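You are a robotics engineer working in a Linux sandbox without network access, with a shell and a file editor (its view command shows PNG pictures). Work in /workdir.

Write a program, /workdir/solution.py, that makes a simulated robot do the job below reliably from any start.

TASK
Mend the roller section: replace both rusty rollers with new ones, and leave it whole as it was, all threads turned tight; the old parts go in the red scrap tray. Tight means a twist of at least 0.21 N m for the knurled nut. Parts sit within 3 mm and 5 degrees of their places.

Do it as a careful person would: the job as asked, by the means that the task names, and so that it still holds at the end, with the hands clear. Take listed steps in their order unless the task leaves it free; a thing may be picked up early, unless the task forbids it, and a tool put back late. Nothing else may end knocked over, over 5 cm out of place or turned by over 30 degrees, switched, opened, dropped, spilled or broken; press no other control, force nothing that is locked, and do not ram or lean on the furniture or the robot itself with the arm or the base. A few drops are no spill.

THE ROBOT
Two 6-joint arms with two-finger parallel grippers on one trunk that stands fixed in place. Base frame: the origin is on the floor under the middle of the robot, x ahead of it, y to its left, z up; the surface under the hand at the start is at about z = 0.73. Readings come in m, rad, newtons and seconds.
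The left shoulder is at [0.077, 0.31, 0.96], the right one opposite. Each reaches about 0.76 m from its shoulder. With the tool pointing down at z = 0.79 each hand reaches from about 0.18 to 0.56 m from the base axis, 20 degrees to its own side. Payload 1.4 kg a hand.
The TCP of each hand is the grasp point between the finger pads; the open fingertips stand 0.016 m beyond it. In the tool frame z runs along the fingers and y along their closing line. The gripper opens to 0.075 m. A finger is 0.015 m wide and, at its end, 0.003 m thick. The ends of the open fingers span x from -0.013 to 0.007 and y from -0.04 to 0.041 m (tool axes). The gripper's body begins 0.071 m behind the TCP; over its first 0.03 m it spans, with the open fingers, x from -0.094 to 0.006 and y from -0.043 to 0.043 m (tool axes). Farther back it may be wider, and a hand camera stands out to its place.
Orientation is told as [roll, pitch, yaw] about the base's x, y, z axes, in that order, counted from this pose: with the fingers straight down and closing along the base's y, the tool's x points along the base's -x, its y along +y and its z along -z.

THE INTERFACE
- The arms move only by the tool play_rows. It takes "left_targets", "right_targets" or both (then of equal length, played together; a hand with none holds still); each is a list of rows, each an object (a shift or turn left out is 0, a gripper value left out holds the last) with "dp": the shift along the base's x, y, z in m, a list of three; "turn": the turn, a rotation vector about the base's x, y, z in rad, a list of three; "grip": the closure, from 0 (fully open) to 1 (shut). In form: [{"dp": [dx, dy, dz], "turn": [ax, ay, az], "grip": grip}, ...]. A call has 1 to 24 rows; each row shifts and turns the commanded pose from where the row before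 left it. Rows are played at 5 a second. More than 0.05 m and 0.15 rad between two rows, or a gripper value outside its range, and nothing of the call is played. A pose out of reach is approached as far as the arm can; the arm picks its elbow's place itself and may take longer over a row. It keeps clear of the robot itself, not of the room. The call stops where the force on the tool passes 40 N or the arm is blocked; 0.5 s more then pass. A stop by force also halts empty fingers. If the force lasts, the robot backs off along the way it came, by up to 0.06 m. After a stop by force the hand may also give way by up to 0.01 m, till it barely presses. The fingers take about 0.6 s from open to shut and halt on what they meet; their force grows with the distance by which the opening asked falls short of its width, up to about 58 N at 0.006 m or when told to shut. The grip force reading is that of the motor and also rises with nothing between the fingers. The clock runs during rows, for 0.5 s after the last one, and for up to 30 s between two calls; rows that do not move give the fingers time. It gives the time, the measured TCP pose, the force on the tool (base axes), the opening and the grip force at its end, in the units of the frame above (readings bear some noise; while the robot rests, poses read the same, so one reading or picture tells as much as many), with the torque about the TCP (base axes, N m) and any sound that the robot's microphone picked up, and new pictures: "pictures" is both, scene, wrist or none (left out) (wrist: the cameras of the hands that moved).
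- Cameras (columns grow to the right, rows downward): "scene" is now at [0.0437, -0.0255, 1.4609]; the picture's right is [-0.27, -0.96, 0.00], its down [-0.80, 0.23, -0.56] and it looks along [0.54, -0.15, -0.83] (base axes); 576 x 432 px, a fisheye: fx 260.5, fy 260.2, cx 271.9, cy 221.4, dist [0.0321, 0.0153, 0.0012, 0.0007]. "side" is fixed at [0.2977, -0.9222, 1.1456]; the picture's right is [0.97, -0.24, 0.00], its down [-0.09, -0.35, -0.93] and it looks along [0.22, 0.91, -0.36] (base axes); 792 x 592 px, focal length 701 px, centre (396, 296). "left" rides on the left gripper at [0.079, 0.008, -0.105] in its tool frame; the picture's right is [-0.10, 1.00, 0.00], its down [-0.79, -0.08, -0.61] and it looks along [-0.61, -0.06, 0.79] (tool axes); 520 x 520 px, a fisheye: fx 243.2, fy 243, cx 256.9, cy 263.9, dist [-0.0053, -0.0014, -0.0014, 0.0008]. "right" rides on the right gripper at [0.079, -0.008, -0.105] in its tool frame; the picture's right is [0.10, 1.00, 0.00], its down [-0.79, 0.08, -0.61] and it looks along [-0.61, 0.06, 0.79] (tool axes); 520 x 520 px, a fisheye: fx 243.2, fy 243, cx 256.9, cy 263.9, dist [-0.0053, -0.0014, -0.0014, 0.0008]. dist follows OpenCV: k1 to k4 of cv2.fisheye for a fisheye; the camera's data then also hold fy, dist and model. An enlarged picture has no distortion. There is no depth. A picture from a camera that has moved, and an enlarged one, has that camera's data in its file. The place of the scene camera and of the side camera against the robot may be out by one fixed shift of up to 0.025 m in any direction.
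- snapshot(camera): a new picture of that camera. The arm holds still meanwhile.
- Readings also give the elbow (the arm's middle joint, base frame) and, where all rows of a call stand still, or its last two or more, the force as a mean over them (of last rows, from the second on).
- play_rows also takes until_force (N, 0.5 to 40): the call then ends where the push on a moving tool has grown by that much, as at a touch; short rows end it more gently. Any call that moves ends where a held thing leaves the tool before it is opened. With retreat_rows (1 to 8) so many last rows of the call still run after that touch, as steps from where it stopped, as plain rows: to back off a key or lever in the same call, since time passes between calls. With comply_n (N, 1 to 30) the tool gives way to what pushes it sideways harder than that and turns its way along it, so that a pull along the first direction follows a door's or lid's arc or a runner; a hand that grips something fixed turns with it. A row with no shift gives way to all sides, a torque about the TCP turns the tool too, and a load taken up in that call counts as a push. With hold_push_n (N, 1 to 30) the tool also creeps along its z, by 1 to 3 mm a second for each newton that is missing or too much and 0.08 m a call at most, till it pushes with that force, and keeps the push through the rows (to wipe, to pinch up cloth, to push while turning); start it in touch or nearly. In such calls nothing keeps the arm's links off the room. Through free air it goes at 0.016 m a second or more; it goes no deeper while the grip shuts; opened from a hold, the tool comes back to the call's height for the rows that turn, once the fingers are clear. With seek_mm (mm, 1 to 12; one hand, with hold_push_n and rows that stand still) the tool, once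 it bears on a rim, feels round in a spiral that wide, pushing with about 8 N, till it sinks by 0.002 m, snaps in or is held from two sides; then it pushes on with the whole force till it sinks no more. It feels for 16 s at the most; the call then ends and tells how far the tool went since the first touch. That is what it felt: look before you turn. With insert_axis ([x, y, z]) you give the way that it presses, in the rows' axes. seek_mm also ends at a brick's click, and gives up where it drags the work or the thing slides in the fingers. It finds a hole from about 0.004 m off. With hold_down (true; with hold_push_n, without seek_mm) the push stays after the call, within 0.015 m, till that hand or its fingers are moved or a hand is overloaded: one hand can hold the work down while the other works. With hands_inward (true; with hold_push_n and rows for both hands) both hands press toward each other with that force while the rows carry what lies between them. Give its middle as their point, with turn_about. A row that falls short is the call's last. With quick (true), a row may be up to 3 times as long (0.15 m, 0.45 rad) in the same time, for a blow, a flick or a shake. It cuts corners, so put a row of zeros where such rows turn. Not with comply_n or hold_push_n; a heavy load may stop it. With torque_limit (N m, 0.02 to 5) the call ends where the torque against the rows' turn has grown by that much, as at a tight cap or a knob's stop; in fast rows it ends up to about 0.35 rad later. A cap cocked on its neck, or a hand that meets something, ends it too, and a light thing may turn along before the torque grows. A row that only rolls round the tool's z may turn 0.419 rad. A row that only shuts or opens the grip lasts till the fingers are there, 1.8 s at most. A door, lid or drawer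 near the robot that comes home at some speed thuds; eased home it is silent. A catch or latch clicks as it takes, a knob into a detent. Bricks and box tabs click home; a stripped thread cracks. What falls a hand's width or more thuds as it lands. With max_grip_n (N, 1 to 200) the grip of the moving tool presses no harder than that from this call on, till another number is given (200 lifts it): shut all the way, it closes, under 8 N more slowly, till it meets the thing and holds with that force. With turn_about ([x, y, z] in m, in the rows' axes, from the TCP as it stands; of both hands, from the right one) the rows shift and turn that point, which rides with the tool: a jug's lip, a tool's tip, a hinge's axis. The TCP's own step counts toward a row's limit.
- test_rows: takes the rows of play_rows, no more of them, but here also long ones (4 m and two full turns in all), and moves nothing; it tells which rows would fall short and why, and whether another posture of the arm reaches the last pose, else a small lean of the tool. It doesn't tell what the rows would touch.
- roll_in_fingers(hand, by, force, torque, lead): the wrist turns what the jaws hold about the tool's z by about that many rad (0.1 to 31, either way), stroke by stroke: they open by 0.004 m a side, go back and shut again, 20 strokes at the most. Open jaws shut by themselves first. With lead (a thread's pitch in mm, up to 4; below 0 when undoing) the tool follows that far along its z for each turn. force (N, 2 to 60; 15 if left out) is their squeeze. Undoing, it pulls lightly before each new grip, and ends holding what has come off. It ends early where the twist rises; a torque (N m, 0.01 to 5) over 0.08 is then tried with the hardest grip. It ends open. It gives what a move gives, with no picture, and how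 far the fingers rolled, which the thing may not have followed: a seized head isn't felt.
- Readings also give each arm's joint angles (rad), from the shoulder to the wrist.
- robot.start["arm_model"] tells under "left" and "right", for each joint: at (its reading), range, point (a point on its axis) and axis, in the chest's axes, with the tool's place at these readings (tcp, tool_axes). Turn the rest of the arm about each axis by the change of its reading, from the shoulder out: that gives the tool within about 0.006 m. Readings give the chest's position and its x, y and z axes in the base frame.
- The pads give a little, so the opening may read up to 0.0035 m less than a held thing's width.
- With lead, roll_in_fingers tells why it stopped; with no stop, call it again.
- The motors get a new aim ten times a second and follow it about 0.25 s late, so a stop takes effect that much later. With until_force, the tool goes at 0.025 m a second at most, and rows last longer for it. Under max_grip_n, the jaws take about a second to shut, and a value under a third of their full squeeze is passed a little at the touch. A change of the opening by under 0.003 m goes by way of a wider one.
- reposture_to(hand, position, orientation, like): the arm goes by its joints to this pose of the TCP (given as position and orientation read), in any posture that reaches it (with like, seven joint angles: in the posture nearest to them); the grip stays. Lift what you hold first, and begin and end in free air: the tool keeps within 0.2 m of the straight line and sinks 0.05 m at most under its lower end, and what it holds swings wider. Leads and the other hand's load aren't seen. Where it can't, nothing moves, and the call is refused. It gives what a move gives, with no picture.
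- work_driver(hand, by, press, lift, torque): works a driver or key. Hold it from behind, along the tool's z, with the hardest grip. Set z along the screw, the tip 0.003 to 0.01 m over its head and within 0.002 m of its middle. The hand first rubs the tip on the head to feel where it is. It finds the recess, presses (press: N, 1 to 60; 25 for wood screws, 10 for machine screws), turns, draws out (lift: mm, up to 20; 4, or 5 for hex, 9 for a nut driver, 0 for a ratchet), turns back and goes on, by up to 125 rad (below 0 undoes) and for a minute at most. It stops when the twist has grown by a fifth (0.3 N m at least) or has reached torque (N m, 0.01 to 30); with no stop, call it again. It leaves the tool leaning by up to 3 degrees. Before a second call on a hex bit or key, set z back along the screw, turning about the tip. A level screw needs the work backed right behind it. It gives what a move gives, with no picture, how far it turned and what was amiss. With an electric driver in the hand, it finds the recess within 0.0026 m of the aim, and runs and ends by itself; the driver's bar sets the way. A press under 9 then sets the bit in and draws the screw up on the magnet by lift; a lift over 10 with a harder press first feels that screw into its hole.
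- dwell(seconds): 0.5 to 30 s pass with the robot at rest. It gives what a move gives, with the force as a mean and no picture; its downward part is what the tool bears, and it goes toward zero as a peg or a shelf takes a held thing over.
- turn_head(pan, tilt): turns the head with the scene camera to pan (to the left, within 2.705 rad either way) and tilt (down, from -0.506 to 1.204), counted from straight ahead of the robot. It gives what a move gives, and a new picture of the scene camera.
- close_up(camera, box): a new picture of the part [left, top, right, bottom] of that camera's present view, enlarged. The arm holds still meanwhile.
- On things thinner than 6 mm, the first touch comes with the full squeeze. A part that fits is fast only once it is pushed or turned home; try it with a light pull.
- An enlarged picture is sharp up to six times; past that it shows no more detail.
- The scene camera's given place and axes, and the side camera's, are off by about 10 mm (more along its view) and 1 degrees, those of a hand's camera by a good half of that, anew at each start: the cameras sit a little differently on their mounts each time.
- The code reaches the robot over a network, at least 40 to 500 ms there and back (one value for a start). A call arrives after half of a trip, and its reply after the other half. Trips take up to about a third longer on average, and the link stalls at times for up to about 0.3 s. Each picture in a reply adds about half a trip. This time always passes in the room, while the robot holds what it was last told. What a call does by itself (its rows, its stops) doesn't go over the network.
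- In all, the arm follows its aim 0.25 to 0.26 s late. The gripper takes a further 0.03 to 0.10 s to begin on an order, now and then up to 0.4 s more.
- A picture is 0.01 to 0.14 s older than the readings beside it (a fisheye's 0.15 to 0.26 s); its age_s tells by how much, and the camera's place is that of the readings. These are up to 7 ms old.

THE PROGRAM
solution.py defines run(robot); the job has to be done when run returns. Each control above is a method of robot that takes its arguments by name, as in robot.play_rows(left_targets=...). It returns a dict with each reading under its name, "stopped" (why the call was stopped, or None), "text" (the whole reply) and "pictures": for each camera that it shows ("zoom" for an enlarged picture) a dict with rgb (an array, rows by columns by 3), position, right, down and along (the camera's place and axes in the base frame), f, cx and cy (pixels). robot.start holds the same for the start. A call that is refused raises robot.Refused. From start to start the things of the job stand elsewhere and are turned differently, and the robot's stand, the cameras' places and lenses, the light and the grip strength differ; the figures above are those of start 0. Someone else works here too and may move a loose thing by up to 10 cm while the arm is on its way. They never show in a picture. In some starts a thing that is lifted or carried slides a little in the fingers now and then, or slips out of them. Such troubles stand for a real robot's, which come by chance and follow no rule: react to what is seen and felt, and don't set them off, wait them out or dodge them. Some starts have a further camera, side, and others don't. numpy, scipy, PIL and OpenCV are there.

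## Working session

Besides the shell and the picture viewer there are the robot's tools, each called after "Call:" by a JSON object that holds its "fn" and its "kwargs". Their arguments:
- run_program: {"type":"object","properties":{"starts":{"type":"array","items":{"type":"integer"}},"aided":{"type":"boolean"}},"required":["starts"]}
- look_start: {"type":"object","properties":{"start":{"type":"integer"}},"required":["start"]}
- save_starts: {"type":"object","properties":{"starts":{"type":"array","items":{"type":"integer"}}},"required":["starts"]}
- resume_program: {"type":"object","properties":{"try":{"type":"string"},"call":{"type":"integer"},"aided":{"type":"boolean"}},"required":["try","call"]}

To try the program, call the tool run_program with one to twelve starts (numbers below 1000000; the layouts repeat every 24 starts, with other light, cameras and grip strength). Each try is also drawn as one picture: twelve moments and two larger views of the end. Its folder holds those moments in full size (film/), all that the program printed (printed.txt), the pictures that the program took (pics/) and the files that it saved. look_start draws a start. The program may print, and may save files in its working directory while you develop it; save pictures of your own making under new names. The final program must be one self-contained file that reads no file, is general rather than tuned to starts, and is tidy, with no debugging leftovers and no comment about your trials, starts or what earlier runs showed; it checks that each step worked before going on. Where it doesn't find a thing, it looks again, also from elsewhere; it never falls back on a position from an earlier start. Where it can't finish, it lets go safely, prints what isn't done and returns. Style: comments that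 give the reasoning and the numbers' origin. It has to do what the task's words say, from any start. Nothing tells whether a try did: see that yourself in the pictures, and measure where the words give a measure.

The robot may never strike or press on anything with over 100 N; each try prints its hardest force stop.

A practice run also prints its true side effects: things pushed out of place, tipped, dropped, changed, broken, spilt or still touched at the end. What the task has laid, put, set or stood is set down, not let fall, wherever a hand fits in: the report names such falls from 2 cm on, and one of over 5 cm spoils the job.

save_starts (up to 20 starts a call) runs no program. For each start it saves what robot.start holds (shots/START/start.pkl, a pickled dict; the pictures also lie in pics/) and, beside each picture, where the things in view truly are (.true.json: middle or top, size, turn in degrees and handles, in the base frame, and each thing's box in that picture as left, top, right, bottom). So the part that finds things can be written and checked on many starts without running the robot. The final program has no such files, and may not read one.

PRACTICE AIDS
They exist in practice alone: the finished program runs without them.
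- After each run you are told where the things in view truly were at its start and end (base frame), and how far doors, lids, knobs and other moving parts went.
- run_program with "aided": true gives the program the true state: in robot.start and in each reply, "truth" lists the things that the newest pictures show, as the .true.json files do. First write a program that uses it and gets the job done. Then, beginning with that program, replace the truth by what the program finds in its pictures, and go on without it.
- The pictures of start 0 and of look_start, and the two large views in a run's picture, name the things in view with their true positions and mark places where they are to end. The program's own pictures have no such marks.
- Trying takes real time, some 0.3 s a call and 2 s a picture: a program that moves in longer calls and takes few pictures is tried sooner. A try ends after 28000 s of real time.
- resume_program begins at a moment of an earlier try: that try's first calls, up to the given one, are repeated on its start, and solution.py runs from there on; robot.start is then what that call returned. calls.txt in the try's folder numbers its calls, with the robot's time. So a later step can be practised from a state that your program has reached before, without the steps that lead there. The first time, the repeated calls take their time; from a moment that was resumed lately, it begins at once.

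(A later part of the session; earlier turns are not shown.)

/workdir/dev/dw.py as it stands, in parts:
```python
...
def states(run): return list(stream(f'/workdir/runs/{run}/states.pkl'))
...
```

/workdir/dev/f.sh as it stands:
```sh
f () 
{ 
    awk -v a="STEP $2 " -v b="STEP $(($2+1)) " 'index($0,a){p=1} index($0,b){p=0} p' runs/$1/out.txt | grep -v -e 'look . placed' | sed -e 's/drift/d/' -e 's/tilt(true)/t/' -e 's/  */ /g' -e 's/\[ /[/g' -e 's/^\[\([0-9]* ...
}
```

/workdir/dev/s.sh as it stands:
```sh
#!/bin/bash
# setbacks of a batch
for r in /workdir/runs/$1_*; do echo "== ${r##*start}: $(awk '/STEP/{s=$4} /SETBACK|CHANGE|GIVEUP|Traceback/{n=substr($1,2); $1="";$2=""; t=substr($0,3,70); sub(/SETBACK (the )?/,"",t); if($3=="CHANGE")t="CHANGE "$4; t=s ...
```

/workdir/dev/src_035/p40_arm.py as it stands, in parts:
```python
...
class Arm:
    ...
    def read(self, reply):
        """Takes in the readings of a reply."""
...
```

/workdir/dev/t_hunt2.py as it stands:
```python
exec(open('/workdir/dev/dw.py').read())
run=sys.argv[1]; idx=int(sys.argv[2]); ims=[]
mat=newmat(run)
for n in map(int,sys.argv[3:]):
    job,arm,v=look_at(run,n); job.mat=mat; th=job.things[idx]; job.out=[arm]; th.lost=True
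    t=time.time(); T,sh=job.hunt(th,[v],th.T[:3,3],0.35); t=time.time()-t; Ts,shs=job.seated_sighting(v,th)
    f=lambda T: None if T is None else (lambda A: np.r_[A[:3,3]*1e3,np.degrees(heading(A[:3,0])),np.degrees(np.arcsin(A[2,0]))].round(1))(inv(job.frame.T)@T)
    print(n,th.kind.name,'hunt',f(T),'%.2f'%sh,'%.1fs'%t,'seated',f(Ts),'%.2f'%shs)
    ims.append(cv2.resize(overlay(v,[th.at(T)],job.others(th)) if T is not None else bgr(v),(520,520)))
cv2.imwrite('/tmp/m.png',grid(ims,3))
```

```bash
cd /workdir && cat src/p40_arm.py; cat dev/x_tail.py
```

```text
class Calibration:
    """Where a hand and its camera truly are, given the motors' angles: a Kalman filter over the joints' offsets,
    their sag under gravity and their slack, the camera's seat on its mount, the arm's place against the work,
    and a small rest that holds only near the last posture seen."""

    OFFSET, SAG, SLACK, MOUNT, BASE, REST = (slice(6 * i, 6 * i + 6) for i in range(6))
    REST_SIZE = np.r_[[0.001] * 3, [0.002] * 3]

    def __init__(self, chain, mount):
        self.chain, self.mount = chain, mount
        self.x = np.zeros(36)
        self.x[self.SLACK] = (0.0025, 0.0005, 0.0005, 0.001, 0.002, 0.0015)
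        # Doubts in m and rad, sized so that the hand may be some millimetres and degrees off, as it is said to be.
        self.P = np.diag(np.r_[0.02, 0.02, 0.02, 0.03, 0.03, 0.03,
                               0, 0.002, 0.002, 0.008, 0.008, 0,
                               0.001, 0.0005, 0.0005, 0.001, 0.001, 0.001,
                               0.007, 0.005, 0.007, 0.006, 0.006, 0.008,
                               0.013, 0.013, 0.002, 0.003, 0.003, 0.013, self.REST_SIZE] ** 2)
        self.seen_at = chain.at
        self.load = 0.0

    def gravity(self, q):
        """Rough joint torques (N m) from the weights of the links and the load; only their run matters."""
        T, J, points = self.chain.forward(q)
        places = np.array([points[0], points[1:3].mean(0), points[2:4].mean(0), points[4], points[5],
                           apply(T, (-0.044, 0, -0.1))])
        weights = np.array([0, 14, 10, 4.5, 4, 7])[:, None]
        moment = np.cumsum((weights * places)[::-1], 0)[::-1] - np.cumsum(weights[::-1], 0)[::-1] * points
        return (np.cross(moment, -Z) * J[3:].T).sum(1) - self.load * J[2]

    def fading(self, q):
        """How much of the rest still holds at a posture."""
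        return np.exp(-np.linalg.norm(q - self.seen_at) / 0.8)

    def joint_error(self, q, side):
        return self.x[self.OFFSET] + self.x[self.SAG] * self.gravity(q) - self.x[self.SLACK] * side

    def base(self):
        return moved(np.eye(4), self.x[self.BASE], self.chain.base)

    def tool(self, q, side=0):
        """`side` tells for each joint which way (-1 to 1) its motor has taken up the slack."""
        T = self.base() @ self.chain.forward(q + self.joint_error(q, side))[0]
        return moved(T, self.x[self.REST] * self.fading(q))

    def postures(self, poses):
        """Motor angles for many true poses at once, good to some mrad."""
        return self.chain.backward(inv(self.base()) @ poses) - self.joint_error(self.seen_at, 0)

    def angles(self, T):
        """The motor angles, with the slack centred, that put the tool at the true pose T."""
        asked = T
        for _ in range(2):
            asked = T @ inv(self.tool(self.postures(asked[None])[0])) @ asked
        return self.postures(asked[None])[0]

    def camera_seat(self):
        return moved(self.mount, self.x[self.MOUNT])

    def slopes(self, q, side):
        """How the camera's twist about its own centre depends on the filter's state."""
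        T = self.tool(q, side)
        eye = apply(T, self.camera_seat()[:3, 3])

        def carried(pivot):
            A = np.eye(6)
            A[:3, 3:] = np.cross(np.eye(3), eye - pivot).T
            return A

        J = carried(T[:3, 3]) @ self.chain.forward(q)[1]
        return np.hstack([J, J * self.gravity(q), -J * side, np.kron(np.eye(2), T[:3, :3]),
                          carried(self.chain.base), carried(T[:3, 3])])

    def arrive(self, q):
        """Moves the filter on to a new posture, where the rest is partly forgotten."""
        keep = np.ones(36)
        keep[self.REST] = self.fading(q)
        self.x, self.P = self.x * keep, self.P * np.outer(keep, keep)
        self.P[self.REST, self.REST] += np.diag(self.REST_SIZE ** 2) * (1.05 - keep[-1] ** 2)
        self.seen_at = q

    def doubt(self, q, side):
        H = self.slopes(q, side)
        return H @ self.P @ H.T

    def update(self, H, error, noise):
        gain = self.P @ H.T @ np.linalg.inv(H @ self.P @ H.T + noise)
        self.x = self.x + gain @ error
        self.P = self.P - gain @ H @ self.P
        self.P = (self.P + self.P.T) / 2


class Setback(Exception):
    """A step went wrong in a way that a new try may mend."""


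def miss(A, B, span):
    """How far apart two poses put points that lie up to `span` from their origin."""
    twist = between(A, B)
    return np.hypot(np.linalg.norm(twist[:3]), span * np.linalg.norm(twist[3:]))


def eased(path):
    """The way through these postures, with rows added where the heavy joints would start or stop so sharply that
    they overshoot and stick there. Their step may change by 0.012 rad from row to row."""
    steps = np.repeat(np.abs(np.diff(path, axis=0) * (1, 1, 0.5, 0, 0, 0)).max(1), 4)
    gone = np.cumsum(steps / 4) - steps / 8
    gaps = np.abs(gone[:, None] - np.r_[0, gone, steps.sum() / 4])
    speed = np.sqrt(np.min(np.r_[0, steps, 0] ** 2 + 2 * 0.012 * gaps, 1))
    time = np.r_[0, np.cumsum(np.maximum(1, steps / (speed + 1e-9)) / 4)]
    marks = np.interp(np.linspace(0, time[-1], 1 + round(time[-1]))[1:], time, np.arange(len(time)) / 4)
    return list(np.column_stack([np.interp(marks, np.arange(len(path)), joint) for joint in np.transpose(path)]))


class Arm:
    """One arm, moved in true poses. Each joint follows its aim only once that leads by a dead band, and its link
    follows the motor only once the slack is taken up; both are added to the aim in the direction of travel."""

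    # For each joint: a step too small to count as travel (rad), how much later than the big joints it follows (s),
    # and its stiffness (N m per rad), taken from the lag under a known load.
    STILL = np.array([0.001, 0.002, 0.002, 0.003, 0.003, 0.003])
    LATE = np.array([0, 0, 0, 0.12, 0.12, 0.12])
    STIFFNESS = np.array([80, 80, 80, 10, 10, 10])
    # Dead bands toward smaller and toward larger angles, fitted to the lag in free air: rad without load, and rad
    # for each N m that the joint bears.
    BAND = np.array([[-7, -4.3, -11, -8, -11.5, -11.5], [6.7, 8.6, 9, 6, 11.5, 11.5]]) / 1000
    BAND_GROWTH = np.array([[0, -2.6, -0.4, -3.2, -16, 0], [0, 1.33, 0.4, 3.1, 16, 0]]) / 1000

    def __init__(self, robot, name):
        self.robot, self.name = robot, name
        start = robot.start
        self.chain = Chain(start["arm_model"][name], pose(start["chest position"], np.transpose(start["chest axes"])))
        self.q, self.side = self.chain.at, np.zeros(6)
        self.held, self.grasp, self.aim, self.shunned = None, None, None, []
        self.squeeze = FULL_SQUEEZE
        self.read(start)
        self.cal = Calibration(self.chain, inv(self.chain.forward(self.q)[0]) @ View(start["pictures"][name]).T)
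        self.sent = self.chain.forward(self.q)[0]
        self.lead = self.BAND.copy()

    def read(self, reply):
        """Takes in the readings of a reply."""
        self.reply = reply
        axes = Rotation.from_euler("xyz", reply[self.name + "_orientation"]).as_matrix() @ DOWN
        angles = np.array(reply[self.name + "_joint angles"])[self.chain.used]
        # The pose is read to more digits than the angles, so it is used to refine them.
        near, J, _ = self.chain.forward(angles)
        JW = J.T * np.array([1, 1, 1, 0.04, 0.04, 0.04])
        off = between(near, pose(reply[self.name + "_position"], axes))
        self.arrive(angles + np.linalg.solve(JW @ J + 0.001 * np.eye(6), JW @ off), self.q, self.side)
        self.width = reply[self.name + "_grip_width"]

    def arrive(self, q, start, side):
        """The motors are at q, where they went straight from `start` with their slack taken up to `side`."""
        self.q, self.side = q, np.clip(side + (q - start) / 0.003, -1, 1)
        if self.held:
            self.held.T = self.tool @ self.grasp

    @property
    def tool(self):
        return self.cal.tool(self.q, self.side)

    @property
    def posture(self):
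        """Where the links are, as motor angles with the slack centred; an aim there keeps the arm as it is."""
        return self.q - np.abs(self.cal.x[Calibration.SLACK]) * self.side

    def body(self):
        return Body(hand_solids(self.width), self.tool)

    def carry(self, thing):
        """From now on this thing, or none, moves with the hand."""
        self.held = thing
        self.grasp = None if thing is None else inv(self.tool) @ thing.T
        self.cal.load = 0.0 if thing is None else thing.kind.grip.weight

    def play(self, aims, width, quick):
        """Sends joint aims, one for each row, as steps of the tool's pose. The robot takes rows to four decimals,
        so it is the rounded steps that are added up to know its commanded pose."""
        if self.sent is None:
            self.resume()
        # A row may be 0.05 m and 0.15 rad long, a quick one three times that.
        rows, longest = [], np.array([0.049, 0.148]) * (3 if quick else 1)
        for aim in aims:
            T = self.chain.forward(aim)[0]
            parts = 1 + int((np.linalg.norm(between(self.sent, T).reshape(2, 3), axis=1) / longest).max())
            for left in range(parts, 0, -1):
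                step = (between(self.sent, T) / left).round(4)
                self.sent = moved(self.sent, step)
                rows.append({"dp": step[:3].tolist(), "turn": step[3:].tolist()})
                if width is not None:
                    rows[-1]["grip"] = float(1 - width / FULL_OPENING)
        # A call takes 24 rows. The arm stops between calls, so a long way is cut early rather than near its end.
        for end in range(len(rows), 0, -24)[::-1]:
            targets = {self.name + "_targets": rows[max(0, end - 24):end]}
            self.read(self.robot.play_rows(**targets, quick=quick, max_grip_n=self.squeeze))
            if self.reply["stopped"] or any("out of reach" in key for key in self.reply):
                self.sent = None
                raise Setback(self.reply["stopped"] or f"the {self.name} arm fell short")

    def resume(self):
        """After rows were cut short, sets the commanded pose anew to where the arm is."""
        self.rest()
        q = np.clip(self.q + self.sag(self.q), *self.chain.limits)
        T, like = self.chain.forward(q)[0], np.zeros(7)
        like[self.chain.used] = q
        position, angles = T[:3, 3].round(4), Rotation.from_matrix(T[:3, :3] @ DOWN).as_euler("xyz").round(4)
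        self.read(self.robot.reposture_to(hand=self.name, position=position.tolist(), orientation=angles.tolist(),
                                          like=like.tolist()))
        self.sent = pose(position, Rotation.from_euler("xyz", angles).as_matrix() @ DOWN)

    def rest(self):
        """Waits for steady readings; they swing for a moment when the hand strains against something fixed."""
        for _ in range(4):
            before = self.tool
            self.read(self.robot.dwell(seconds=0.5))
            if miss(before, self.tool, 0.03) < 0.001:
                break

    def sag(self, q, push=0.0):
        """What the aims need to bear the load, less a downward push (N) that the tool is to give."""
        return (self.cal.load - push) * self.chain.forward(q)[1][2] / self.STIFFNESS

    def follow(self, postures, rest=3, width=None, free=True, push=0.0, quick=False):
        """Drags the links through postures, one for each row, and rests for some rows. In free air, how far the
        joints that moved to the last then trail their aims corrects their dead bands."""
        slack = np.abs(self.cal.x[Calibration.SLACK])
        aims, way = [], np.zeros(6)
        start, turned_at, side = self.q, self.q, self.side
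        mark = before = self.posture
        postures = eased([before] + postures)
        for q in postures + postures[-1:] * rest:
            moving = np.abs(q - mark) > self.STILL
            turns = moving & (np.sign(q - mark) == -way)
            turned_at, side = np.where(turns, mark + slack * way, turned_at), np.where(turns, way, side)
            way, mark = np.where(moving, np.sign(q - mark), way), np.where(moving, q, mark)
            low, high = self.lead + self.BAND_GROWTH * np.abs(self.cal.gravity(q))
            lead = (low + high) / 2 + way * (high - low) / 2
            aim = q + self.sag(q, push) + lead + way * slack + self.LATE * (q - before) / 0.2
            aims.append(np.clip(aim, *self.chain.limits))
            before = q
        self.play(aims, width, quick)
        self.arrive(self.q, turned_at, side)
        if free and rest > 2:
            off = aims[-1] - self.q - self.sag(self.q) - lead
            slid = (np.abs(postures[-1] - ([start] + postures)[-4:][0]) > 0.008) & (way != 0)
            self.lead[(way > 0).astype(int), np.arange(6)] += 0.3 * slid * np.clip(off, -0.01, 0.01)

    def line(self, A, B, speed):
        """Postures on the straight way from pose A to pose B, one for each row of 0.2 s."""
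        twist = between(A, B)
        count = 1 + int(max(np.linalg.norm(twist[:3]) / (0.2 * speed), np.linalg.norm(twist[3:]) / 0.1))
        return [self.cal.angles(moved(A, twist * (i + 1) / count)) for i in range(count)]

    def glide(self, T, speed, **options):
        self.follow(self.line(self.tool, T, speed), **options)

    def run_up(self, q):
        """A short way down to posture q on which every joint moves enough to slide evenly instead of jumping."""
        J = self.chain.forward(q)[1]
        back = np.linalg.solve(J.T @ J + 1e-4 * np.eye(6), J.T @ np.r_[0, 0, 0.008, 0, 0, 0])
        back[[0, 4, 5]] = 1e-6 * np.array([1, -np.sign(J[:3, 0] @ J[:3, 4]), 1])
        back = np.sign(back) * np.clip(np.abs(back), (0.009, 0.02, 0.02, 0.02, 0.02, 0.02), 0.05)
        return [q + share * back for share in (1, 1, 1, 2 / 3, 1 / 3, 0)]

    def settle(self, T, within, span, tries=3):
        """Comes down to T again and again until the tool is there."""
        for _ in range(tries):
            if miss(self.tool, T, span) < within:
                break
            self.follow(self.run_up(self.cal.angles(T)))

    def set_width(self, width, rest=2):
        """Moves the fingers while the aim is drawn back to where the arm is, so that nothing springs or presses."""
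        self.follow([self.posture], rest, width, free=False)

    def press(self, squeeze):
        """Shuts the fingers with at most this force (N); with a limit they take a second longer."""
        self.squeeze = squeeze
        self.set_width(0.0, 2 if squeeze == FULL_SQUEEZE else 9)

    def look(self):
        """A picture from this hand, placed where the camera is believed to be."""
        view = View(self.robot.snapshot(camera=self.name)["pictures"][self.name])
        self.place(view)
        return view

    def place(self, view):
        view.T = self.tool @ self.cal.camera_seat()
        if self.held:
            self.held.T = self.tool @ self.grasp

    def learn_mount(self, view):
        """The fingers show where the camera sits against them; False if they were not found."""
        view.T = self.cal.camera_seat()
        tips = np.array([0, 0, 0.005])
        motion, share, _ = fit(view, [Body(hand_solids(self.width), np.eye(4))], [], view.T[:3, 3], spread(0.006, 0.3))
        if share > 0.6:
            H = np.zeros((3, 36))
            H[:, Calibration.MOUNT] = np.hstack([np.eye(3), np.cross(np.eye(3), tips - view.T[:3, 3]).T])
            self.cal.update(H, apply(inv(motion), tips) - tips, np.diag([0.0005, 0.0003, 0.0005]) ** 2)
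        self.place(view)
        return share > 0.6

    def learn_pose(self, view, known, others):
        """Corrects the calibration by the edges of bodies whose places are known; False if they were not found."""
        cal = self.cal
        cal.arrive(self.q)
        self.place(view)
        loose = 4 * cal.doubt(self.q, self.side) + spread(0.0015, 0.4) ** 2
        motion, share, information = fit(view, known, [self.body(), *others], view.T[:3, 3], np.linalg.cholesky(loose))
        if share < 0.4:
            return False
        # The fit's own prior is taken out again, lest the filter count it as something seen.
        noise = np.linalg.inv(information + np.linalg.inv(spread(0.03, 10) ** 2))
        error = noise @ (information + np.linalg.inv(loose)) @ between(view.T, inv(motion) @ view.T)
        cal.update(cal.slopes(self.q, self.side), error, noise + spread(0.0001, 0.03) ** 2)
        self.place(view)
        return True


OUT=open('out.txt','w'); CALLS=open('calls.pkl','wb'); STATES=open('states.pkl','wb')
class S: shares=[]; n=0; t=0; job=None; truth=[]; F=None; tag=''; cpu=time.process_time(); last={}
def P(*a): print('[%d %.0f]'%(S.n,S.t),*a,file=OUT); OUT.flush()
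class Spy:
    def __init__(s,r): s._r=r; s.start=r.start; s.Refused=r.Refused
    def __getattr__(s,name):
        def f(**k):
            r=getattr(s._r,name)(**k); S.n+=1; S.t=r.get('time',S.t)
            if r.get('truth'): S.truth=r['truth']
            if 'left_position' in r: S.last=r
            pickle.dump(dict(n=S.n,name=name,tag=S.tag,args=k,r={a:b for a,b in r.items() if a!='pictures'},pics={c:{a:(b if a!='rgb' else cv2.imencode('.png',b)[1]) for a,b in p.items()} for c,p in r.get('pictures',{}).items()}),CALLS); CALLS.flush()
            odd=[a for a in r if a not in s.start and 'allow a turn' not in a and 'of its own' not in a and a not in ('taken','stops so far') and a not in('stopped','truth','pictures','text') and 'mean' not in a]
            if r.get('stopped') or odd: P('   !',(r.get('stopped') or '')[:130],[(a,r[a]) for a in odd])
            return r
        return f
def state(what,**k): pickle.dump(dict(n=S.n,what=what,job=dumps(S.job),**k),STATES); STATES.flush()
TN={'nut':'knurled nut','bar':'guide bar','rusty roller':'rusty roller','new roller':'steel roller','scrap tray':'red scrap tray','cradle':'roller cradle'}
def inF(T):
    A=inv(S.job.frame.T)@T; return np.r_[A[:3,3]*1e3,np.degrees(wrap(heading(A[:3,0]),np.pi)),np.degrees(np.arcsin(A[2,0]))].round(1)
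def terr(thing):
    if S.F is None:
        b=[t for t in S.truth if t['name']=='guide bar']
        if len(b)==2 and all(t.seated for t in S.job.all_of(BAR)):
            c=np.mean([t['centre'] for t in b],0); F=pose((c[0],c[1],0.73),rot(Z*np.radians(b[0]['yaw']+90)))
            S.F=F if F[:3,0]@S.job.frame.T[:3,0]>0 else F@turned(Z*np.pi)
        if S.F is None: return ''
    T=S.F@inv(S.job.frame.T)@thing.T
    c=[t for t in S.truth if t['name']==TN[thing.kind.name] and 'centre' in t]
    if not c: return ''
    t=min(c,key=lambda t:np.linalg.norm(T[:3,3]-t['centre']))
    return 'err %s yaw %.1f tilt(true) %.1f'%(((T[:3,3]-t['centre'])@S.F[:3,:3]*1e3).round(1),np.degrees(wrap(heading(T[:3,0])-np.radians(t['yaw']+90),np.pi)) if thing.kind is not NUT else 0,t.get('tilt',0))
def hook(cls,name):
    def deco(g):
        f=getattr(cls,name); h=lambda *a,**k:g(f,*a,**k); h.__name__=name; setattr(cls,name,h)
    return deco
_fit=fit
def fit(*a,**k):
    r=_fit(*a,**k); S.share=r[1]; S.shares.append(r[1]); return r
@hook(Bench,'look')
def _(f,s,arm,*a,**k):
    state('look',arm=arm.name); T=arm.tool; v=f(s,arm,*a,**k)
    P('  look',arm.name[0],'placed %.2f'%S.share if v.placed else 'unplaced %.2f'%S.share,mm(between(T,arm.tool)).round(1)); return v
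@hook(Bench,'locate')
def _(f,s,view,t):
    T=t.T; S.shares=[]; r=f(s,view,t); P('  locate',t.kind.name,'/'.join('%.0f'%(100*x) for x in S.shares),inF(t.T),'moved',mm(between(T,t.T)).round(1),terr(t)); state('located',arm=s.out[0].name); return r
@hook(Bench,'changes')
def _(f,s,*a):
    b=[t.T for t in s.things]; r=f(s,*a)
    for T,t in zip(b,s.things):
        if T is not t.T: P('  CHANGE',t.kind.name,inF(T),'->',inF(t.T),terr(t))
    return r
@hook(Bench,'check_grasp')
def _(f,s,arm,*a,**k):
    g=arm.grasp; S.shares=[]; r=f(s,arm,*a,**k); P('  grasp',arm.held.kind.name,'/'.join('%.0f'%(100*x) for x in S.shares[2:]),'w %.1f'%(arm.width*1e3),inF(arm.held.T),'slid',mm(between(g,arm.grasp)).round(1),terr(arm.held)); state('grasp',arm=arm.name); return r
@hook(Bench,'survey')
def _(f,s):
    f(s); P(' frame',s.frame.T[:3,3]*1e3,np.degrees(heading(s.frame.T[:3,0])).round(1),'leaflet',[inF(b.T) for b in s.fixtures[2:]])
    for t in s.things:
        if not t.seated: P('  ',t.kind.name,'LOST' if t.lost else inF(t.T),terr(t))
@hook(Bench,'search')
def _(f,s,t):
    if t.lost: P(' SEARCH',t.kind.name); f(s,t); P(' found',inF(t.T),terr(t))
@hook(Job,'plan')
def _(f,s,thing,goals,costs):
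    r=f(s,thing,goals,costs); H=inv(thing.T)@r[1]
    P(' plan %s[%s off%.0f p%.0f t%.0f%s]'%(thing.kind.name,r[0].name[0],H[0,3]*1e3,np.degrees(np.arcsin(r[1][:3,2]@thing.T[:3,0])),np.degrees(np.arcsin(r[1][2,1])),'' if r[2] is goals else ' VIA')); return r
@hook(Job,'reach')
def _(f,s,arm,thing,T):
    b=thing.T; r=f(s,arm,thing,T)
    P(' reach',r,mm(between(thing.T@inv(b)@T,arm.tool)).round(1) if r else ''); return r
@hook(Job,'lower')
def _(f,s,arm,*a,**k):
    t=arm.held; r='failed'
    try: r=f(s,arm,*a,**k); return r
    finally: P(' lower',r,inF(t.T),'F',arm.reply[arm.name+'_contact_force'])
@hook(Job,'wrench')
def _(f,s,*a):
    w=f(s,*a); P(' turn[%s lean%.0f win%.0f]'%(w.arm.name[0],np.degrees(np.arccos(-w.grasp[2,2])),np.degrees(w.last-w.first))); return w
@hook(Wrench,'stroke')
def _(f,s,*a,**k):
    r=f(s,*a,**k); n=s.arm.name; rp=s.arm.reply
    P('  stroke','%.2f'%s.turns,'w %.1f'%(s.arm.width*1e3),'G',rp[n+'_gripper_force'],'Tz',rp[n+'_torque'][2],'F',rp[n+'_contact_force'],'at',(((s.arm.tool@inv(s.grasp))[:3,3]-s.nut.home[:3,3])*1e3).round(1)); return r
@hook(Setback,'__init__')
def _(f,s,*a):
    if 'torque' not in a[0]: P('SETBACK',a[0][:90])
    return f(s,*a)
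@hook(Wrench,'comes_off')
def _(f,s):
    z=s.arm.tool[2,3]; g=s.arm.glide; zs=[]
    def spy(*a,**k): g(*a,**k); zs.append((round((s.arm.tool[2,3]-z)*1e3,1),s.arm.reply[s.arm.name+'_contact_force'][2]))
    s.arm.glide=spy
    try: r=f(s)
    finally: del s.arm.glide
    P('  pull',r,*['%.1f mm %.0f N;'%q for q in zs]); return r
def run(robot):
    r=Spy(robot); first=0; S.truth=robot.start.get('truth',[])
    cfg=json.load(open('/workdir/dev/cfg.json'))
    if robot.start.get('time',1)==0 and 'arm_model' in robot.start and not cfg.get('resume') and not cfg.get('state'): job=Job(r)
    elif cfg.get('state'):
        run_,n,what=cfg['state']; job=loads([s for s in stream(f'/workdir/runs/{run_}/states.pkl') if s['n']==n and s['what']==what][-1]['job'],r); S.n=n; first=99
        S.F=[c for c in stream(f'/workdir/runs/{run_}/check.pkl')][-1]['F']; job.mat=loads(open(f'/workdir/runs/{run_}/mat.pkl','rb').read())
        for a in job.arms:
            if not hasattr(a,'sent'):
                a.sent=a.chain.forward(a.chain.at)[0]; a.lead=np.array([-1,1])[:,None]*np.array([0.0055,0.022,0.013,0.014,0.014,0.01])
                for c in stream(f'/workdir/runs/{run_}/calls.pkl'):
                    if c['n']<=n and c['name']=='play_rows':
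                        for x in c['args'].get(a.name+'_targets',[]): a.sent=moved(a.sent,np.r_[x['dp'],x['turn']].round(4))
    else:
        run_,first=cfg['resume']; c=[c for c in stream(f'/workdir/runs/{run_}/check.pkl') if c['step']==first][0]
        job=loads(c['job'],r); S.n,S.t,S.F=c['n'],c['t'],c['F']
        if job.mat is None and first>0: job.mat=loads(open(f'/workdir/runs/{run_}/mat.pkl','rb').read())
    S.job=job; CK=open('check.pkl','wb')
    try:
        for i,(task,*step) in enumerate(job.steps()):
            if i<first: continue
            if i>=cfg.get('until',99): break
            if job.mat and not os.path.exists('mat.pkl'):
                v,job.mat.views=job.mat.views,None; open('mat.pkl','wb').write(dumps(job.mat,False)); job.mat.views=v
            pickle.dump(dict(step=i,n=S.n,t=S.t,F=S.F,job=dumps(job)),CK); CK.flush()
            S.tag=task; P('STEP',i,step[0].__name__,*[a.kind.name for a in step[1:] if isinstance(a,Thing)],'cpu %.0f'%(time.process_time()-S.cpu))
            job.attempt(*step)
        if 'extra' in _G: extra(job)
        P('DONE')
    except GiveUp as e: P('GIVEUP',task,e); print('GIVEUP',task,e); job.abandon()
    except Exception: P(traceback.format_exc()); print('EXC')
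def DAB(arm,thing,aim,drift,landed,height,ledge):
    k=(1e3,1e3,57.3); P('   dab %.0f'%(ledge*1e3),'aim',(aim*k).round(1),'drift',(drift*k).round(1),'at',(landed*k).round(1),'h %.1f'%(height*1e3),'tilt %.1f'%np.degrees(thing.T[2,0]),'F',arm.reply[arm.name+'_contact_force'])
@hook(Job,'jiggle')
def _(f,s,arm,T):
    P(' JIGGLE from',inF(arm.held.T)); g=arm.glide; ys=[]
    def spy(*a,**k): g(*a,**k); ys.append(mm(between(T,arm.tool))[[0,2]].round(0).tolist())
    arm.glide=spy
    try: f(s,arm,T)
    finally: del arm.glide
    P('  ',*ys)
@hook(Job,'rake')
def _(f,s,t,touches,push):
    c,a,A,B=raking(s.arms,t,t.T,s.mat,s.bodies(t),touches)
    P(' RAKE',t.kind.name,inF(t.T),'cost %.1f'%c,'pitch %.0f'%np.degrees(np.arcsin(A[:3,2]@t.T[:3,0])),terr(t))
    g=Arm.glide; zs=[]; W=inv(pose(t.T[:3,3],rot(Z*heading((B-A)[:3,3]))))
    def spy(a,*x,**k): g(a,*x,**k); zs.append('%s F%s'%((apply(W@a.tool,(-0.003,0,0.016))*1e3).round(1)[::2],np.round(a.reply[a.name+'_contact_force'])))
    Arm.glide=spy
    try: f(s,t,touches,push)
    finally: Arm.glide=g; P('   ',*zs)
_wl=work_loose
def work_loose(arm):
    g=Arm.glide; o=[]; A=arm.tool; low=apply(A,[(x,0,0.016) for x in FINGER[0,1:3]])[:,2].min()-arm.held.T[2,3]
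    def spy(a,*x,**k): g(a,*x,**k); d=mm(between(A,a.tool)); o.append('%.0f:%.0f'%(-k['push'],d[2]))
    Arm.glide=spy
    try: _wl(arm)
    finally: Arm.glide=g; P(' LOOSE sq',arm.squeeze,'low %.1f'%(low*1e3),'w %.1f'%(arm.width*1e3),*o)
_ca=centre_axle
def centre_axle(arm,seat):
    g=Arm.glide; o=['%.1f'%(1e3*(arm.held.T[:3,3]-seat[:3,3])@S.job.frame.T[:3,0])]
    def spy(a,*x,**k): g(a,*x,**k); o.append('%.1f'%(1e3*(arm.held.T[:3,3]-seat[:3,3])@S.job.frame.T[:3,0]))
    Arm.glide=spy
    try: _ca(arm,seat)
    finally: Arm.glide=g; P(' CENTRE seat',inF(seat)[:2],*o)
@hook(Bench,'end_float')
def _(f,s,view,t):
    r=f(s,view,t); T=t.T; t.T=t.home; P(' FLOAT %.1f'%(r*1e3),'home',terr(t)); t.T=T; return r
```

```bash
cd /workdir && cp dev/final_035.py solution.py && cp -r src dev/src_036 && cat src/p20_fit.py && python3 dev/t_hunt2.py 036_start325 0 254 2>&1 | tail -3; . dev/f.sh; dev/s.sh 036 | cut -c1-220 | head -80
```

```text
# ---- Fitting models to the edges in a picture ----

# Typical colours of what the cameras see. Only their hue tells one edge from another, since light and exposure
# vary; "dark" things are told by brightness, and bare steel mirrors anything, so it only has to differ.
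TABLE, YELLOW, RUST, BLUE, STEEL, DARK, RED, HOLE, HAND, MIRROR, SHEEN = range(11)
COLOURS = np.array([(105, 150, 135), (230, 215, 80), (150, 85, 60), (40, 80, 170), (150, 152, 152), (40, 42, 48),
                    (200, 45, 45), (60, 50, 20), (35, 35, 33), (115, 140, 130), (130, 145, 175)], float)


def edge_colour(a, b):
    """The direction in colour space of a step from stuff a to stuff b; zero where any step will do."""
    step = COLOURS[b] - COLOURS[a]
    dark = {a, b} & {DARK, HOLE, HAND}
    if dark and not {a, b} & {BLUE, RUST}:
        return unit(step)
    if {a, b} <= {TABLE, STEEL, MIRROR, SHEEN}:
        return np.zeros(3)
    return unit(step - step.mean())


EDGE_COLOURS = np.array([[edge_colour(a, b) for b in range(len(COLOURS))] for a in range(len(COLOURS))])


def cast(eye, rays, bodies):
    """For each ray: the distance to the first solid, its stuff, and the index of its body (-1 for the table)."""
    depth = np.full(len(rays), np.inf)
    stuff = np.full(len(rays), TABLE)
    owner = np.full(len(rays), -1)
    for index, body in enumerate(bodies):
        local_eye, local_rays = apply(inv(body.T), eye), rays @ body.T[:3, :3]
        ends = (np.array([body.low - 1e-4, body.high + 1e-4])[:, None] - local_eye) / (local_rays + 1e-12)
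        near = np.flatnonzero(ends.min(0).max(1) < ends.max(0).min(1))
        for solid in body.solids if len(near) else ():
            t = solid.hit(local_eye, local_rays[near])
            first = t < depth[near]
            depth[near[first]], stuff[near[first]], owner[near[first]] = t[first], solid.stuff, index
    # A glossy black top mirrors the room only when it is seen at a low angle, under 25 degrees.
    stuff[(stuff == SHEEN) & (rays[:, 2] < -0.42)] = DARK
    return depth, stuff, owner


class Outline:
    """Points on those edges of the `traced` bodies that a view should show, and how they move in the picture
    when the bodies move by a twist about the point `about`."""

    def __init__(self, view, traced, others, about, spacing=3.5):
        eye = view.T[:3, 3]
        points, tangents = [], []
        for body in traced:
            local_eye = apply(inv(body.T), eye)
            for solid in body.solids:
                if solid.traced:
                    for p, t in solid.outline(local_eye, spacing / view.f[0]):
                        points.append(apply(body.T, p))
                        tangents.append(t @ body.T[:3, :3].T)
        points, tangents = np.vstack(points), np.vstack(tangents)
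        keep = view.shows(view.project(points), 5) & ((points - eye) @ view.T[:3, 2] > 0.01)
        points, tangents = points[keep], tangents[keep]
        pixels = view.project(points)
        along = unit(view.project(points + 1e-5 * tangents) - pixels)
        normals = np.column_stack([-along[:, 1], along[:, 0]])
        n = len(points)
        rays = np.vstack([unit(points - eye), view.rays(pixels - 1.5 * normals), view.rays(pixels + 1.5 * normals)])
        depth, stuff, owner = cast(eye, rays, list(traced) + list(others))
        reach = np.linalg.norm(points - eye, axis=1)
        before, after = stuff[n:2 * n], stuff[2 * n:]
        keep = depth[:n] > reach - 0.0006
        for side in (slice(n, 2 * n), slice(2 * n, None)):
            keep &= (owner[side] < len(traced)) | (depth[side] > reach - 0.002)
        # Within one stuff only a step in depth on bright steel gives an edge that can be counted on.
        gap = np.abs(np.minimum(depth[n:2 * n], 9) - np.minimum(depth[2 * n:], 9))
        keep &= (before != after) | ((before == STEEL) & (gap > 0.008))
        keep &= ~(np.isin(before, (DARK, HAND)) & np.isin(after, (DARK, HAND)))
        self.points, self.pixels, self.normals = points[keep], pixels[keep], normals[keep]
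        self.colours = EDGE_COLOURS[before[keep], after[keep]]
        self.free = ~self.colours.any(1)
        steps = [np.broadcast_to(a, self.points.shape) for a in (X, Y, Z)]
        steps += [np.cross(a, self.points - about) for a in (X, Y, Z)]
        self.flow = np.stack([(view.project(self.points + 1e-5 * s) - self.pixels) / 1e-5 for s in steps], -1)
        self.slopes = np.einsum("ni,nik->nk", self.normals, self.flow)
        # Edges of a known colour are the surer ones. And since the sides of a long thing fit even if it has slid
        # along itself, the few edges that run across it count up to as much as all the rest.
        across = (self.slopes[:, :3] @ traced[0].T[:3, 0]) ** 2
        across = np.minimum(across * len(across) / (across.sum() + 1e-9), 8)
        self.counts = np.where(self.free, 0.4, 1) * (1 + across)

    def __len__(self):
        return len(self.points)

    def strength(self, gradient):
        """How much a colour gradient (n x m x 3) looks like the edge expected at each point."""
        size = np.linalg.norm(gradient, axis=-1)
        agree = np.einsum("nmc,nc->nm", gradient, self.colours)
        return np.where(self.free[:, None], 0.5 * size, np.maximum(agree, 0)), size


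def search(view, outline, root, rng):
    """The best of many twists drawn from a prior (`root` is a square root of its covariance). The picture is
    blurred at first and sharpened as the draws close in on the best ones."""
    pick = np.linspace(0, len(outline) - 1, min(len(outline), 260)).astype(int)
    pixels, normals, flow = outline.pixels[pick], outline.normals[pick], outline.flow[pick] @ root
    colours, free = outline.colours[pick], outline.free[pick]
    scatter = np.sqrt((flow ** 2).sum((1, 2)).mean())
    draws = rng.normal(size=(1500, root.shape[1]))
    draws[0] = 0
    blur = np.clip(scatter / 4, 1.0, 6.0)
    width = 1.0
    for _ in range(5):
        image = cv2.GaussianBlur(view.rgb, (0, 0), blur)
        places = pixels[:, None] + np.einsum("nik,hk->nhi", flow, draws)
        offset = (blur + 0.5) * normals[:, None]
        step = view.sample(places + offset, image) - view.sample(places - offset, image)
        value = np.where(free[:, None], 0.3 * np.linalg.norm(step, axis=-1), np.einsum("nhc,nc->nh", step, colours))
        # A step of 35 grey levels is a clear edge; a stronger one must not outvote many weaker ones.
        score = np.average(np.tanh(value / 35), 0, outline.counts[pick]) - 0.004 * (draws ** 2).sum(1)
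        best = draws[np.argsort(-score)[:20]]
        width *= 0.5
        draws = np.vstack([best, best[rng.integers(0, 20, 500)] + width * rng.normal(size=(500, root.shape[1]))])
        blur = max(1.0, 0.65 * blur)
    return root @ best[0]


def match(view, outline, reach):
    """Offsets along the normals to the nearest good edges, their weights (zero where there is none), and how much
    brighter their near sides are than their far sides."""
    offsets = np.arange(-reach - 1.5, reach + 1.6, 0.5)
    along = np.column_stack([outline.normals[:, 1], -outline.normals[:, 0]])
    line = outline.pixels[:, None] + offsets[None, :, None] * outline.normals[:, None]
    profile = sum(view.sample(line + side * along[:, None]) for side in (-1, 0, 1)) / 3
    strength, size = outline.strength((profile[:, 4:] - profile[:, :-4]) / 2)
    offsets = offsets[2:-2]
    peak = (size[:, 1:-1] >= size[:, :-2]) & (size[:, 1:-1] > size[:, 2:])
    # Slopes of 12 grey levels a pixel stand well clear of the cameras' grain.
    merit = peak * np.tanh(strength[:, 1:-1] / 12) * np.exp(-0.5 * (offsets[1:-1] / (0.7 * reach)) ** 2)
    k = merit.argmax(1) + 1
    rows = np.arange(len(k))
    low, mid, high = size[rows, k - 1], size[rows, k], size[rows, k + 1]
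    found = offsets[k] + 0.25 * (low - high) / np.minimum(low - 2 * mid + high, -1e-6)
    weight = np.tanh(strength[rows, k] / 12) * (merit.max(1) > 0.12)
    sides = np.array([profile[rows, k + 2 + np.clip(side, -k - 2, len(offsets) + 1 - k)] for side in (-5, 5)])
    light = np.log(sides @ (0.3, 0.6, 0.1) + 10) + 0.5 * np.clip((np.median(sides, -1) - 215) / 30, 0, 1)
    return np.where(weight > 0, found, 0), weight, light[0] - light[1]


def fit(view, traced, others, about, root, twist=None):
    """Moves the `traced` bodies as one until their edges lie on those of the picture, from a first twist or else
    from a search. Returns the motion, the share of the expected edges that were found there, and the information
    that the picture gave on the twist. The bodies themselves are left as they were."""

    def outline_at(twist):
        motion = moved(np.eye(4), twist, about)
        return Outline(view, [b.at(motion @ b.T) for b in traced], others, about + twist[:3])

    lost = np.eye(4), 0.0, np.zeros((6, 6))
    if twist is None:
        outline = outline_at(np.zeros(6))
        if len(outline) < 12:
            return lost
        twist = search(view, outline, root, np.random.default_rng(0))
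    state = np.r_[np.linalg.lstsq(root, twist, rcond=None)[0], 0]
    for reach in (5, 3, 2.5, 2):
        outline = outline_at(twist)
        if len(outline) < 12:
            return lost
        found, weight, glare = match(view, outline, reach)
        # Bright areas bleed into dark ones, by 0.1 to 0.4 pixels for each unit of glare. Left out, that would make
        # a bright thing seem nearer than it is, so it is fitted as well.
        found -= (0.25 + 0.15 * state[-1]) * glare
        slopes, A = (np.column_stack([part, 0.15 * glare]) for part in (outline.slopes, outline.slopes @ root))
        step = np.zeros(len(state))
        for scale in (reach / 2, reach / 3, reach / 4, reach / 5):
            # Neighbouring points err alike, so each counts as if it were good to 1.5 pixels only.
            w = weight / (1 + ((found - A @ step) / scale) ** 2) ** 2 / 1.5 ** 2
            step = np.linalg.solve((A.T * w) @ A + np.eye(len(state)), (A.T * w) @ found - state)
        state = state + step
        twist = root @ state[:-1]
    share = np.average((weight > 0.25) & (np.abs(found - A @ step) < 1.0), weights=outline.counts)
    both = (slopes.T * w) @ slopes
    return moved(np.eye(4), twist, about), share, both[:6, :6] - np.outer(both[6, :6], both[6, :6]) / (both[6, 6] + 1)


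def spread(shift, turn, T=np.eye(4)):
    """The root of a prior with these standard deviations along and about the axes of T (m, degrees)."""
    sizes = np.r_[np.broadcast_to(shift, 3), np.radians(np.broadcast_to(turn, 3))]
    return np.kron(np.eye(2), T[:3, :3]) * sizes
254 new roller hunt None 0.00 1.5s seated [  -0.7 -103.    42.5    1.6   -0.5] 0.64
== 322:  | s7@68 CHANGE new+ | s8@123 CHANGE cradle | s9@141 injected slip+++ | s18@399 no way was found to move the nut | s18@411 fingers did not close on the nut | s18@418 CHANGE cradle | s18@418 nut is not where it wa
== 323:  | s8@111 fingers lost the nut+++ | s13@321 injected slip | s13@347 new roller is not where it was | s13@392 new roller did not find its seat | s14@442 injected slip | s14@481 new roller did not find its seat | s
== 324:  | s8@142 CHANGE cradle | s10@181 stopped in row 11 (left hand): the held th | s12@223 injected slip+++ | s17@432 CHANGE cradle | s17@443 nut does not show in the fingers as it sho | s18@468 CHANGE cradle | s18@4
== 325:  | s9@159 injected slip | s13@226 stopped in row 11 (right hand): the held t | s13@246 injected slip | s13@259 fingers did not get around the new roller | s13@265 CHANGE nut | s13@271 fingers did not get around t
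== 326:  | s10@150 stopped in row 8 (right hand): the held th | s10@164 injected slip+ | s12@214 fingers did not get around the rusty rolle+ | s13@253 CHANGE cradle | s13@269 injected slip+ | s14@351 new roller did not f
== 327:  | s12@227 fingers did not get around the rusty rolle | s13@260 injected slip | s15@338 CHANGE rusty | s15@344 injected slip | s17@413 nut does not show in the fingers as it sho | s17@422 CHANGE rusty | s18@463 n
== 330:  | s10@194 injected slip+ | s12@265 stopped in row 11 (right hand): the held t | s14@332 injected slip+ | s17@430 CHANGE nut | s17@438 nut is not where it was | s18@478 nut has been moved | s18@483 nut is not whe
== 333:  | s10@160 injected slip | s11@177 stopped in row 12 (right hand): the arm wa | s11@182 stopped in row 8 (right hand): the arm was | s11@192 injected slip | s11@202 no way was found to move the rusty roller++++++
```

```bash
cd /workdir && . dev/f.sh; W=170 f 036_start325 13 | head -70
```

```text
220 STEP 13 seat new roller cpu 94
220 plan new roller[r off-3 p0 t0]
223 locate new roller 72 [-160.5 117.6 18.3 82.8 -0.3] moved [-0.2 0.3 -1.7 -0.5 0.1 -0.1] err [0.5 0.6 -1.7] yaw -0.2 t 0.0
224 reach True [-0.1 0.3 0.5 0. -0.2 0. ]
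226 ! stopped in row 11 (right hand): the held thing left the tool; the commanded pose is now the measured one [('stopped in row 11 (right hand)', 'the held thing left th
226 SETBACK stopped in row 11 (right hand): the held thing left the tool; the commanded pose is now th
231 SEARCH new roller
236 found [-150. 115.3 20. 82.7 0.2] err [0. 0.3 0. ] yaw 0.7 t 45.0
236 plan new roller[l off4 p-15 t-0]
238 locate new roller 86 [-150.7 115.9 17.3 82.3 -1.8] moved [-0.7 0.6 -2.7 -2. 0.3 -0.4] err [-0.7 0.9 -2.7] yaw 0.3 t 45.0
240 reach True [0.2 -0.9 1.2 0. 0.1 0.2]
244 grasp new roller 79/79 w 39.5 [-151.5 116.5 62.5 82.3 -1.3] slid [-1.6 -0. -1.5 0. 0.4 -0.2] err [-1.5 1.5 -0.5] yaw 0.3 t 45.0
245 INJECT new roller [-66.5 28.7 143.7 -19.4 -0.7] row 15 of 35
246 SETBACK injected slip
246 lower failed [-62.4 24.5 149.2 -17.6 -1.2] F [-3.2, 2.5, -1.4]
247 SEARCH new roller
254 found [-21.7 -26.5 20. 86. -1.6] err [34.3 -11.5 -38. ] yaw -36.0 t 30.0
254 plan new roller[r off-26 p15 t0]
256 locate new roller 44/1/46/11/16/10 [-28.7 -25.2 21.6 86.3 -1.6] moved [-7. 1.3 1.6 0. 0. 0.2] err [27.3 -10.2 -36.4] yaw -35.7 t 30.0
256 reach False 
256 plan new roller[r off-26 p15 t0]
258 locate new roller 52/15/52/9/10/13 [-30.7 -25.1 22.4 88.1 -1.4] moved [-2.1 0.1 0.8 0.2 0. 1.9] err [25.3 -10.1 -35.6] yaw -33.9 t 30.0
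259 SETBACK the fingers did not get around the new roller
263 plan new roller[r off-4 p15 t0]
265 CHANGE nut [-142.9 -25.9 13.8 -33.7 0. ] -> [-164.1 -18.5 14. 0.2 0. ] err [-3.1 -0.5 0. ] yaw 0.0 t 90.0
265 locate new roller 59/41/1/13/13/13/5/7/25/19/18/5/10 [-34.1 -23.2 22.7 89.1 -1.3] moved [-3.4 1.9 0.4 0. 0. 0.9] err [19.9 -6.2 -35.3] yaw -22.9 t 36.0
265 reach False 
265 plan new roller[r off-4 p15 t0]
267 locate new roller 57/40/2/12/11/13/18/20/17/26/5/12 [-39.1 -23.1 23.1 88.9 -1.3] moved [-4.9 0.2 0.3 0.1 -0. -0.2] err [14.9 -6.1 -34.9] yaw -23.1 t 36.0
271 SETBACK the fingers did not get around the new roller
275 plan new roller[r off-47 p0 t12]
277 locate new roller 49/48/4/7/6/6/12/4/17/4/8/17/17/7/6/15 [-27.4 -23.1 21.7 -89.2 -1.1] moved [11.6 -0. -1.4 0.2 0. 1.9] err [21.6 -5.1 -35.3] yaw 16.8 t 72.0
277 reach False 
277 plan new roller[r off-47 p0 t0]
279 locate new roller 58/30/13/8/16/18/24/25/12/18/5/12/5/11/13/5/16 [-29.9 -22.9 21.3 89.5 -1.2] moved [-2.5 0.3 -0.5 -0.1 -0. -1.3] err [19.1 -4.9 -35.7] yaw 15.5 t 72.
280 SETBACK the fingers did not get around the new roller
283 plan new roller[r off-5 p30 t0]
285 SETBACK the new roller is not where it was
288 SEARCH new roller
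290 found [-20.5 -31.3 20. -70.5 1.7] err [28.5 -12.3 -36. ] yaw 41.5 t 76.0
290 plan new roller[r off25 p0 t-0]
293 SETBACK the new roller is not where it was
295 SEARCH new roller
298 found [-21.7 -22.7 22.9 -59.9 1.1] err [27.3 -3.7 -33.1] yaw 52.1 t 76.0
298 plan new roller[r off-26 p15 t0]
300 SETBACK the new roller is not where it was
303 SEARCH new roller
306 found [-27.6 -36.5 20. -60.9 0.3] err [21.4 -17.5 -36. ] yaw 51.1 t 76.0
306 plan new roller[r off5 p-15 t-0]
308 locate new roller 12/44/6/10/63/57/48/55/19/5/7/7/42/44/9/16/14/8/2 [-19.6 -74.9 21.9 -48.6 0.8] moved [7.9 -38.4 1.9 0.4 0.3 12.4] err [-19.6 30.1 -22.1] yaw -48.6 t
308 reach False 
308 plan new roller[r off49 p-15 t-12]
310 SETBACK the new roller is not where it was
312 SEARCH new roller
314 found [-22.8 -25.5 20. -73.3 1. ] err [27.2 -7.5 -36. ] yaw 63.7 t 87.0
314 plan new roller[r off4 p-15 t-0]
317 SETBACK the new roller is not where it was
319 SEARCH new roller
326 found [-12.7 -30. 20. -65.3 1. ] err [31.3 -13. -36. ] yaw -89.3 t 98.0
326 plan new roller[r off-25 p-0 t0]
328 SETBACK the new roller is not where it was
331 SEARCH new roller
336 found [-13.3 -30.3 20. -64.7 0.5] err [30.7 -13.3 -36. ] yaw -88.7 t 98.0
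336 plan new roller[r off4 p-15 t-0]
339 SETBACK the new roller is not where it was
339 GIVEUP fitting the new rollers the new roller is not where it was
```

```bash
cd /workdir && cat dev/dw.py | head -60; ls dev/*.py | tr '\n' ' '; for i in 10 11; do python3 dev/t_hunt2.py 036_start325 $i 254 290 314 2>&1 | tail -3; done; python3 - <<'E'
exec(open('/workdir/dev/dw.py').read())
print([s['n'] for s in states('036_start325') if s['what']=='look' and 246<s['n']<340])
E
```

```text
# development helpers (not part of the solution)
import sys, pickle, json, glob, os, time
for _f in ['p10_geom','p20_fit','p15_parts','p17_grip','p25_find','p30_kin','p40_arm','p50_plan','p55_nut','p58_bench','p60_job']:
    _f='/workdir/src/%s.py'%_f
    if os.path.exists(_f): exec(compile(open(_f).read(),_f,'exec'))
np.set_printoptions(precision=2,suppress=True,linewidth=170)
def load(path):
    d=json.load(open(path+'.json')); d['rgb']=cv2.imread(path+'.png')[:,:,::-1]; return d
def overlay(view,traced,others=(),scale=2,crop=None):
    im=cv2.resize(view.rgb[:,:,::-1].astype(np.uint8),None,fx=scale,fy=scale,interpolation=cv2.INTER_CUBIC)
    o=Outline(view,traced,others,np.zeros(3))
    if len(o):
      f,w,_=match(view,o,2)
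      for p,ff,ww in zip(o.pixels,f,w):
        q=(p+0.5)*scale-0.5
        cv2.circle(im,(int(q[0]*16),int(q[1]*16)),14,(0,255,0) if ww>0.25 and abs(ff)<1 else (255,0,255),-1,cv2.LINE_AA,4)
    if crop: im=im[crop[1]*scale:crop[3]*scale,crop[0]*scale:crop[2]*scale]
    return im
def mm(t): return np.r_[t[:3]*1e3,np.degrees(t[3:])]
def grid(ims,n):
    h=max(i.shape[0] for i in ims); w=max(i.shape[1] for i in ims)
    ims=[cv2.copyMakeBorder(i,0,h-i.shape[0],0,w-i.shape[1],0) for i in ims]
    while len(ims)%n: ims.append(np.zeros_like(ims[0]))
    return np.vstack([np.hstack(ims[i:i+n]) for i in range(0,len(ims),n)])
def oldlog(run): return pickle.load(open(f'/workdir/runs/{run}/log.pkl','rb'))
def getview(e,c=None):
    p=dict(e['pics'][c] if c else list(e['pics'].values())[0]); p['rgb']=cv2.imdecode(p['rgb'],1); return View(p)
def gettool(r,h): return pose(r[h+'_position'],Rotation.from_euler('xyz',r[h+'_orientation']).as_matrix()@DOWN)
def whole(F):
    B=[Body(frame_solids(),F)]
    for u in (-RAIL_U,RAIL_U):
        B+= [Body(bar_solids(),F@pose((u,0,0.059),rot(Z*np.pi/2))),Body(nut_solids(),F@pose((u,0,0.082)))]
    for i,v in enumerate(SLOT_V): B.append(Body(roller_solids(i%2==1),F@pose((0,v,AXLE_Z))))
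    return B
def bgr(v): return v.rgb[:,:,::-1].astype(np.uint8).copy()
def truth_of(k):
    tt={}
    for f in glob.glob(f'/workdir/shots/{k%24}/pics/*.true.json'):
        d=json.load(open(f))
        for t in d if isinstance(d,list) else d['things']: tt[t['name'],tuple(t.get('centre',t.get('top',())))]=t
    return list(tt.values())
def true_world(tt):
    g=lambda n:[t for t in tt if t['name']==n]
    b=g('guide bar'); c=np.mean([t['centre'] for t in b],0); F=pose((c[0],c[1],0.73),rot(Z*np.radians(b[0]['yaw']+90)))
    P=lambda t,z=None:pose((*t.get('centre',t.get('top'))[:2],t['centre'][2] if z is None else z),rot(Z*np.radians(t['yaw']+90)))
    w=dict(F=F,spares=[P(t) for t in g('steel roller') if t['centre'][2]<0.77],tray=P(g('red scrap tray')[0],0.73),cradle=P(g('roller cradle')[0],0.73))
    w['leaflet']=P(g('leaflet')[0],0.73)@pose((-0.0965,0,0)) if g('leaflet') else None
    return w
exec(open('/workdir/dev/x_pick.py').read())
def calls(run): return {c['n']:c for c in stream(f'/workdir/runs/{run}/calls.pkl')}
def states(run): return list(stream(f'/workdir/runs/{run}/states.pkl'))
def look_at(run,n,what=None):
    """job, arm and placed view of picture call n"""
    C=calls(run); st=[s for s in states(run) if (s['n']==n-1 and s['what']=='look' if what is None else s['n']==n and s['what']==what)][0]
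    job=loads(st['job']); arm=[a for a in job.arms if a.name==st['arm']][0]; v=getview(C[n])
    if what is None:
        arm.look=lambda: (arm.place(v),v)[1]
        job.look(arm)
    else: arm.place(v)
    return job,arm,v
dev/dw.py dev/e10.py dev/e11.py dev/e12.py dev/e13.py dev/e14.py dev/e4.py dev/e5.py dev/e6.py dev/e7.py dev/e8.py dev/e9.py dev/ed.py dev/final_035.py dev/jumps.py dev/lint.py dev/mock.py dev/replay.py dev/t_axle.py dev/t_band.py dev/t_barseat.py dev/t_calls.py dev/t_data.py dev/t_err.py dev/t_filter.py dev/t_fit.py dev/t_grasp.py dev/t_hunt.py dev/t_hunt2.py dev/t_lead.py dev/t_loc.py dev/t_map.py dev/t_mat.py dev/t_mem.py dev/t_mem2.py dev/t_nutcol.py dev/t_pose.py dev/t_survey.py dev/t_swing.py dev/x_log.py dev/x_pick.py dev/x_tail.py 254 new roller hunt [-67.1 345.7  28.  -16.6  -2.7] 0.56 1.5s seated None 0.00
290 new roller hunt [-63.3 356.2  28.  -22.1   3.8] 0.59 1.4s seated None 0.00
314 new roller hunt [-79.6 318.6  28.   -1.4  -3.4] 0.59 1.6s seated None 0.00
254 new roller hunt [-21.7 -26.5  20.   86.   -1.6] 0.43 6.7s seated None 0.00
290 new roller hunt [-20.5 -31.3  20.  109.5   1.7] 0.63 4.1s seated None 0.00
314 new roller hunt [-22.8 -25.5  20.  106.7   1. ] 0.61 4.2s seated None 0.00
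[253, 255, 257, 264, 266, 276, 278, 284, 289, 292, 297, 299, 305, 307, 309, 313, 316, 321, 323, 325, 327, 333, 335, 338]
```

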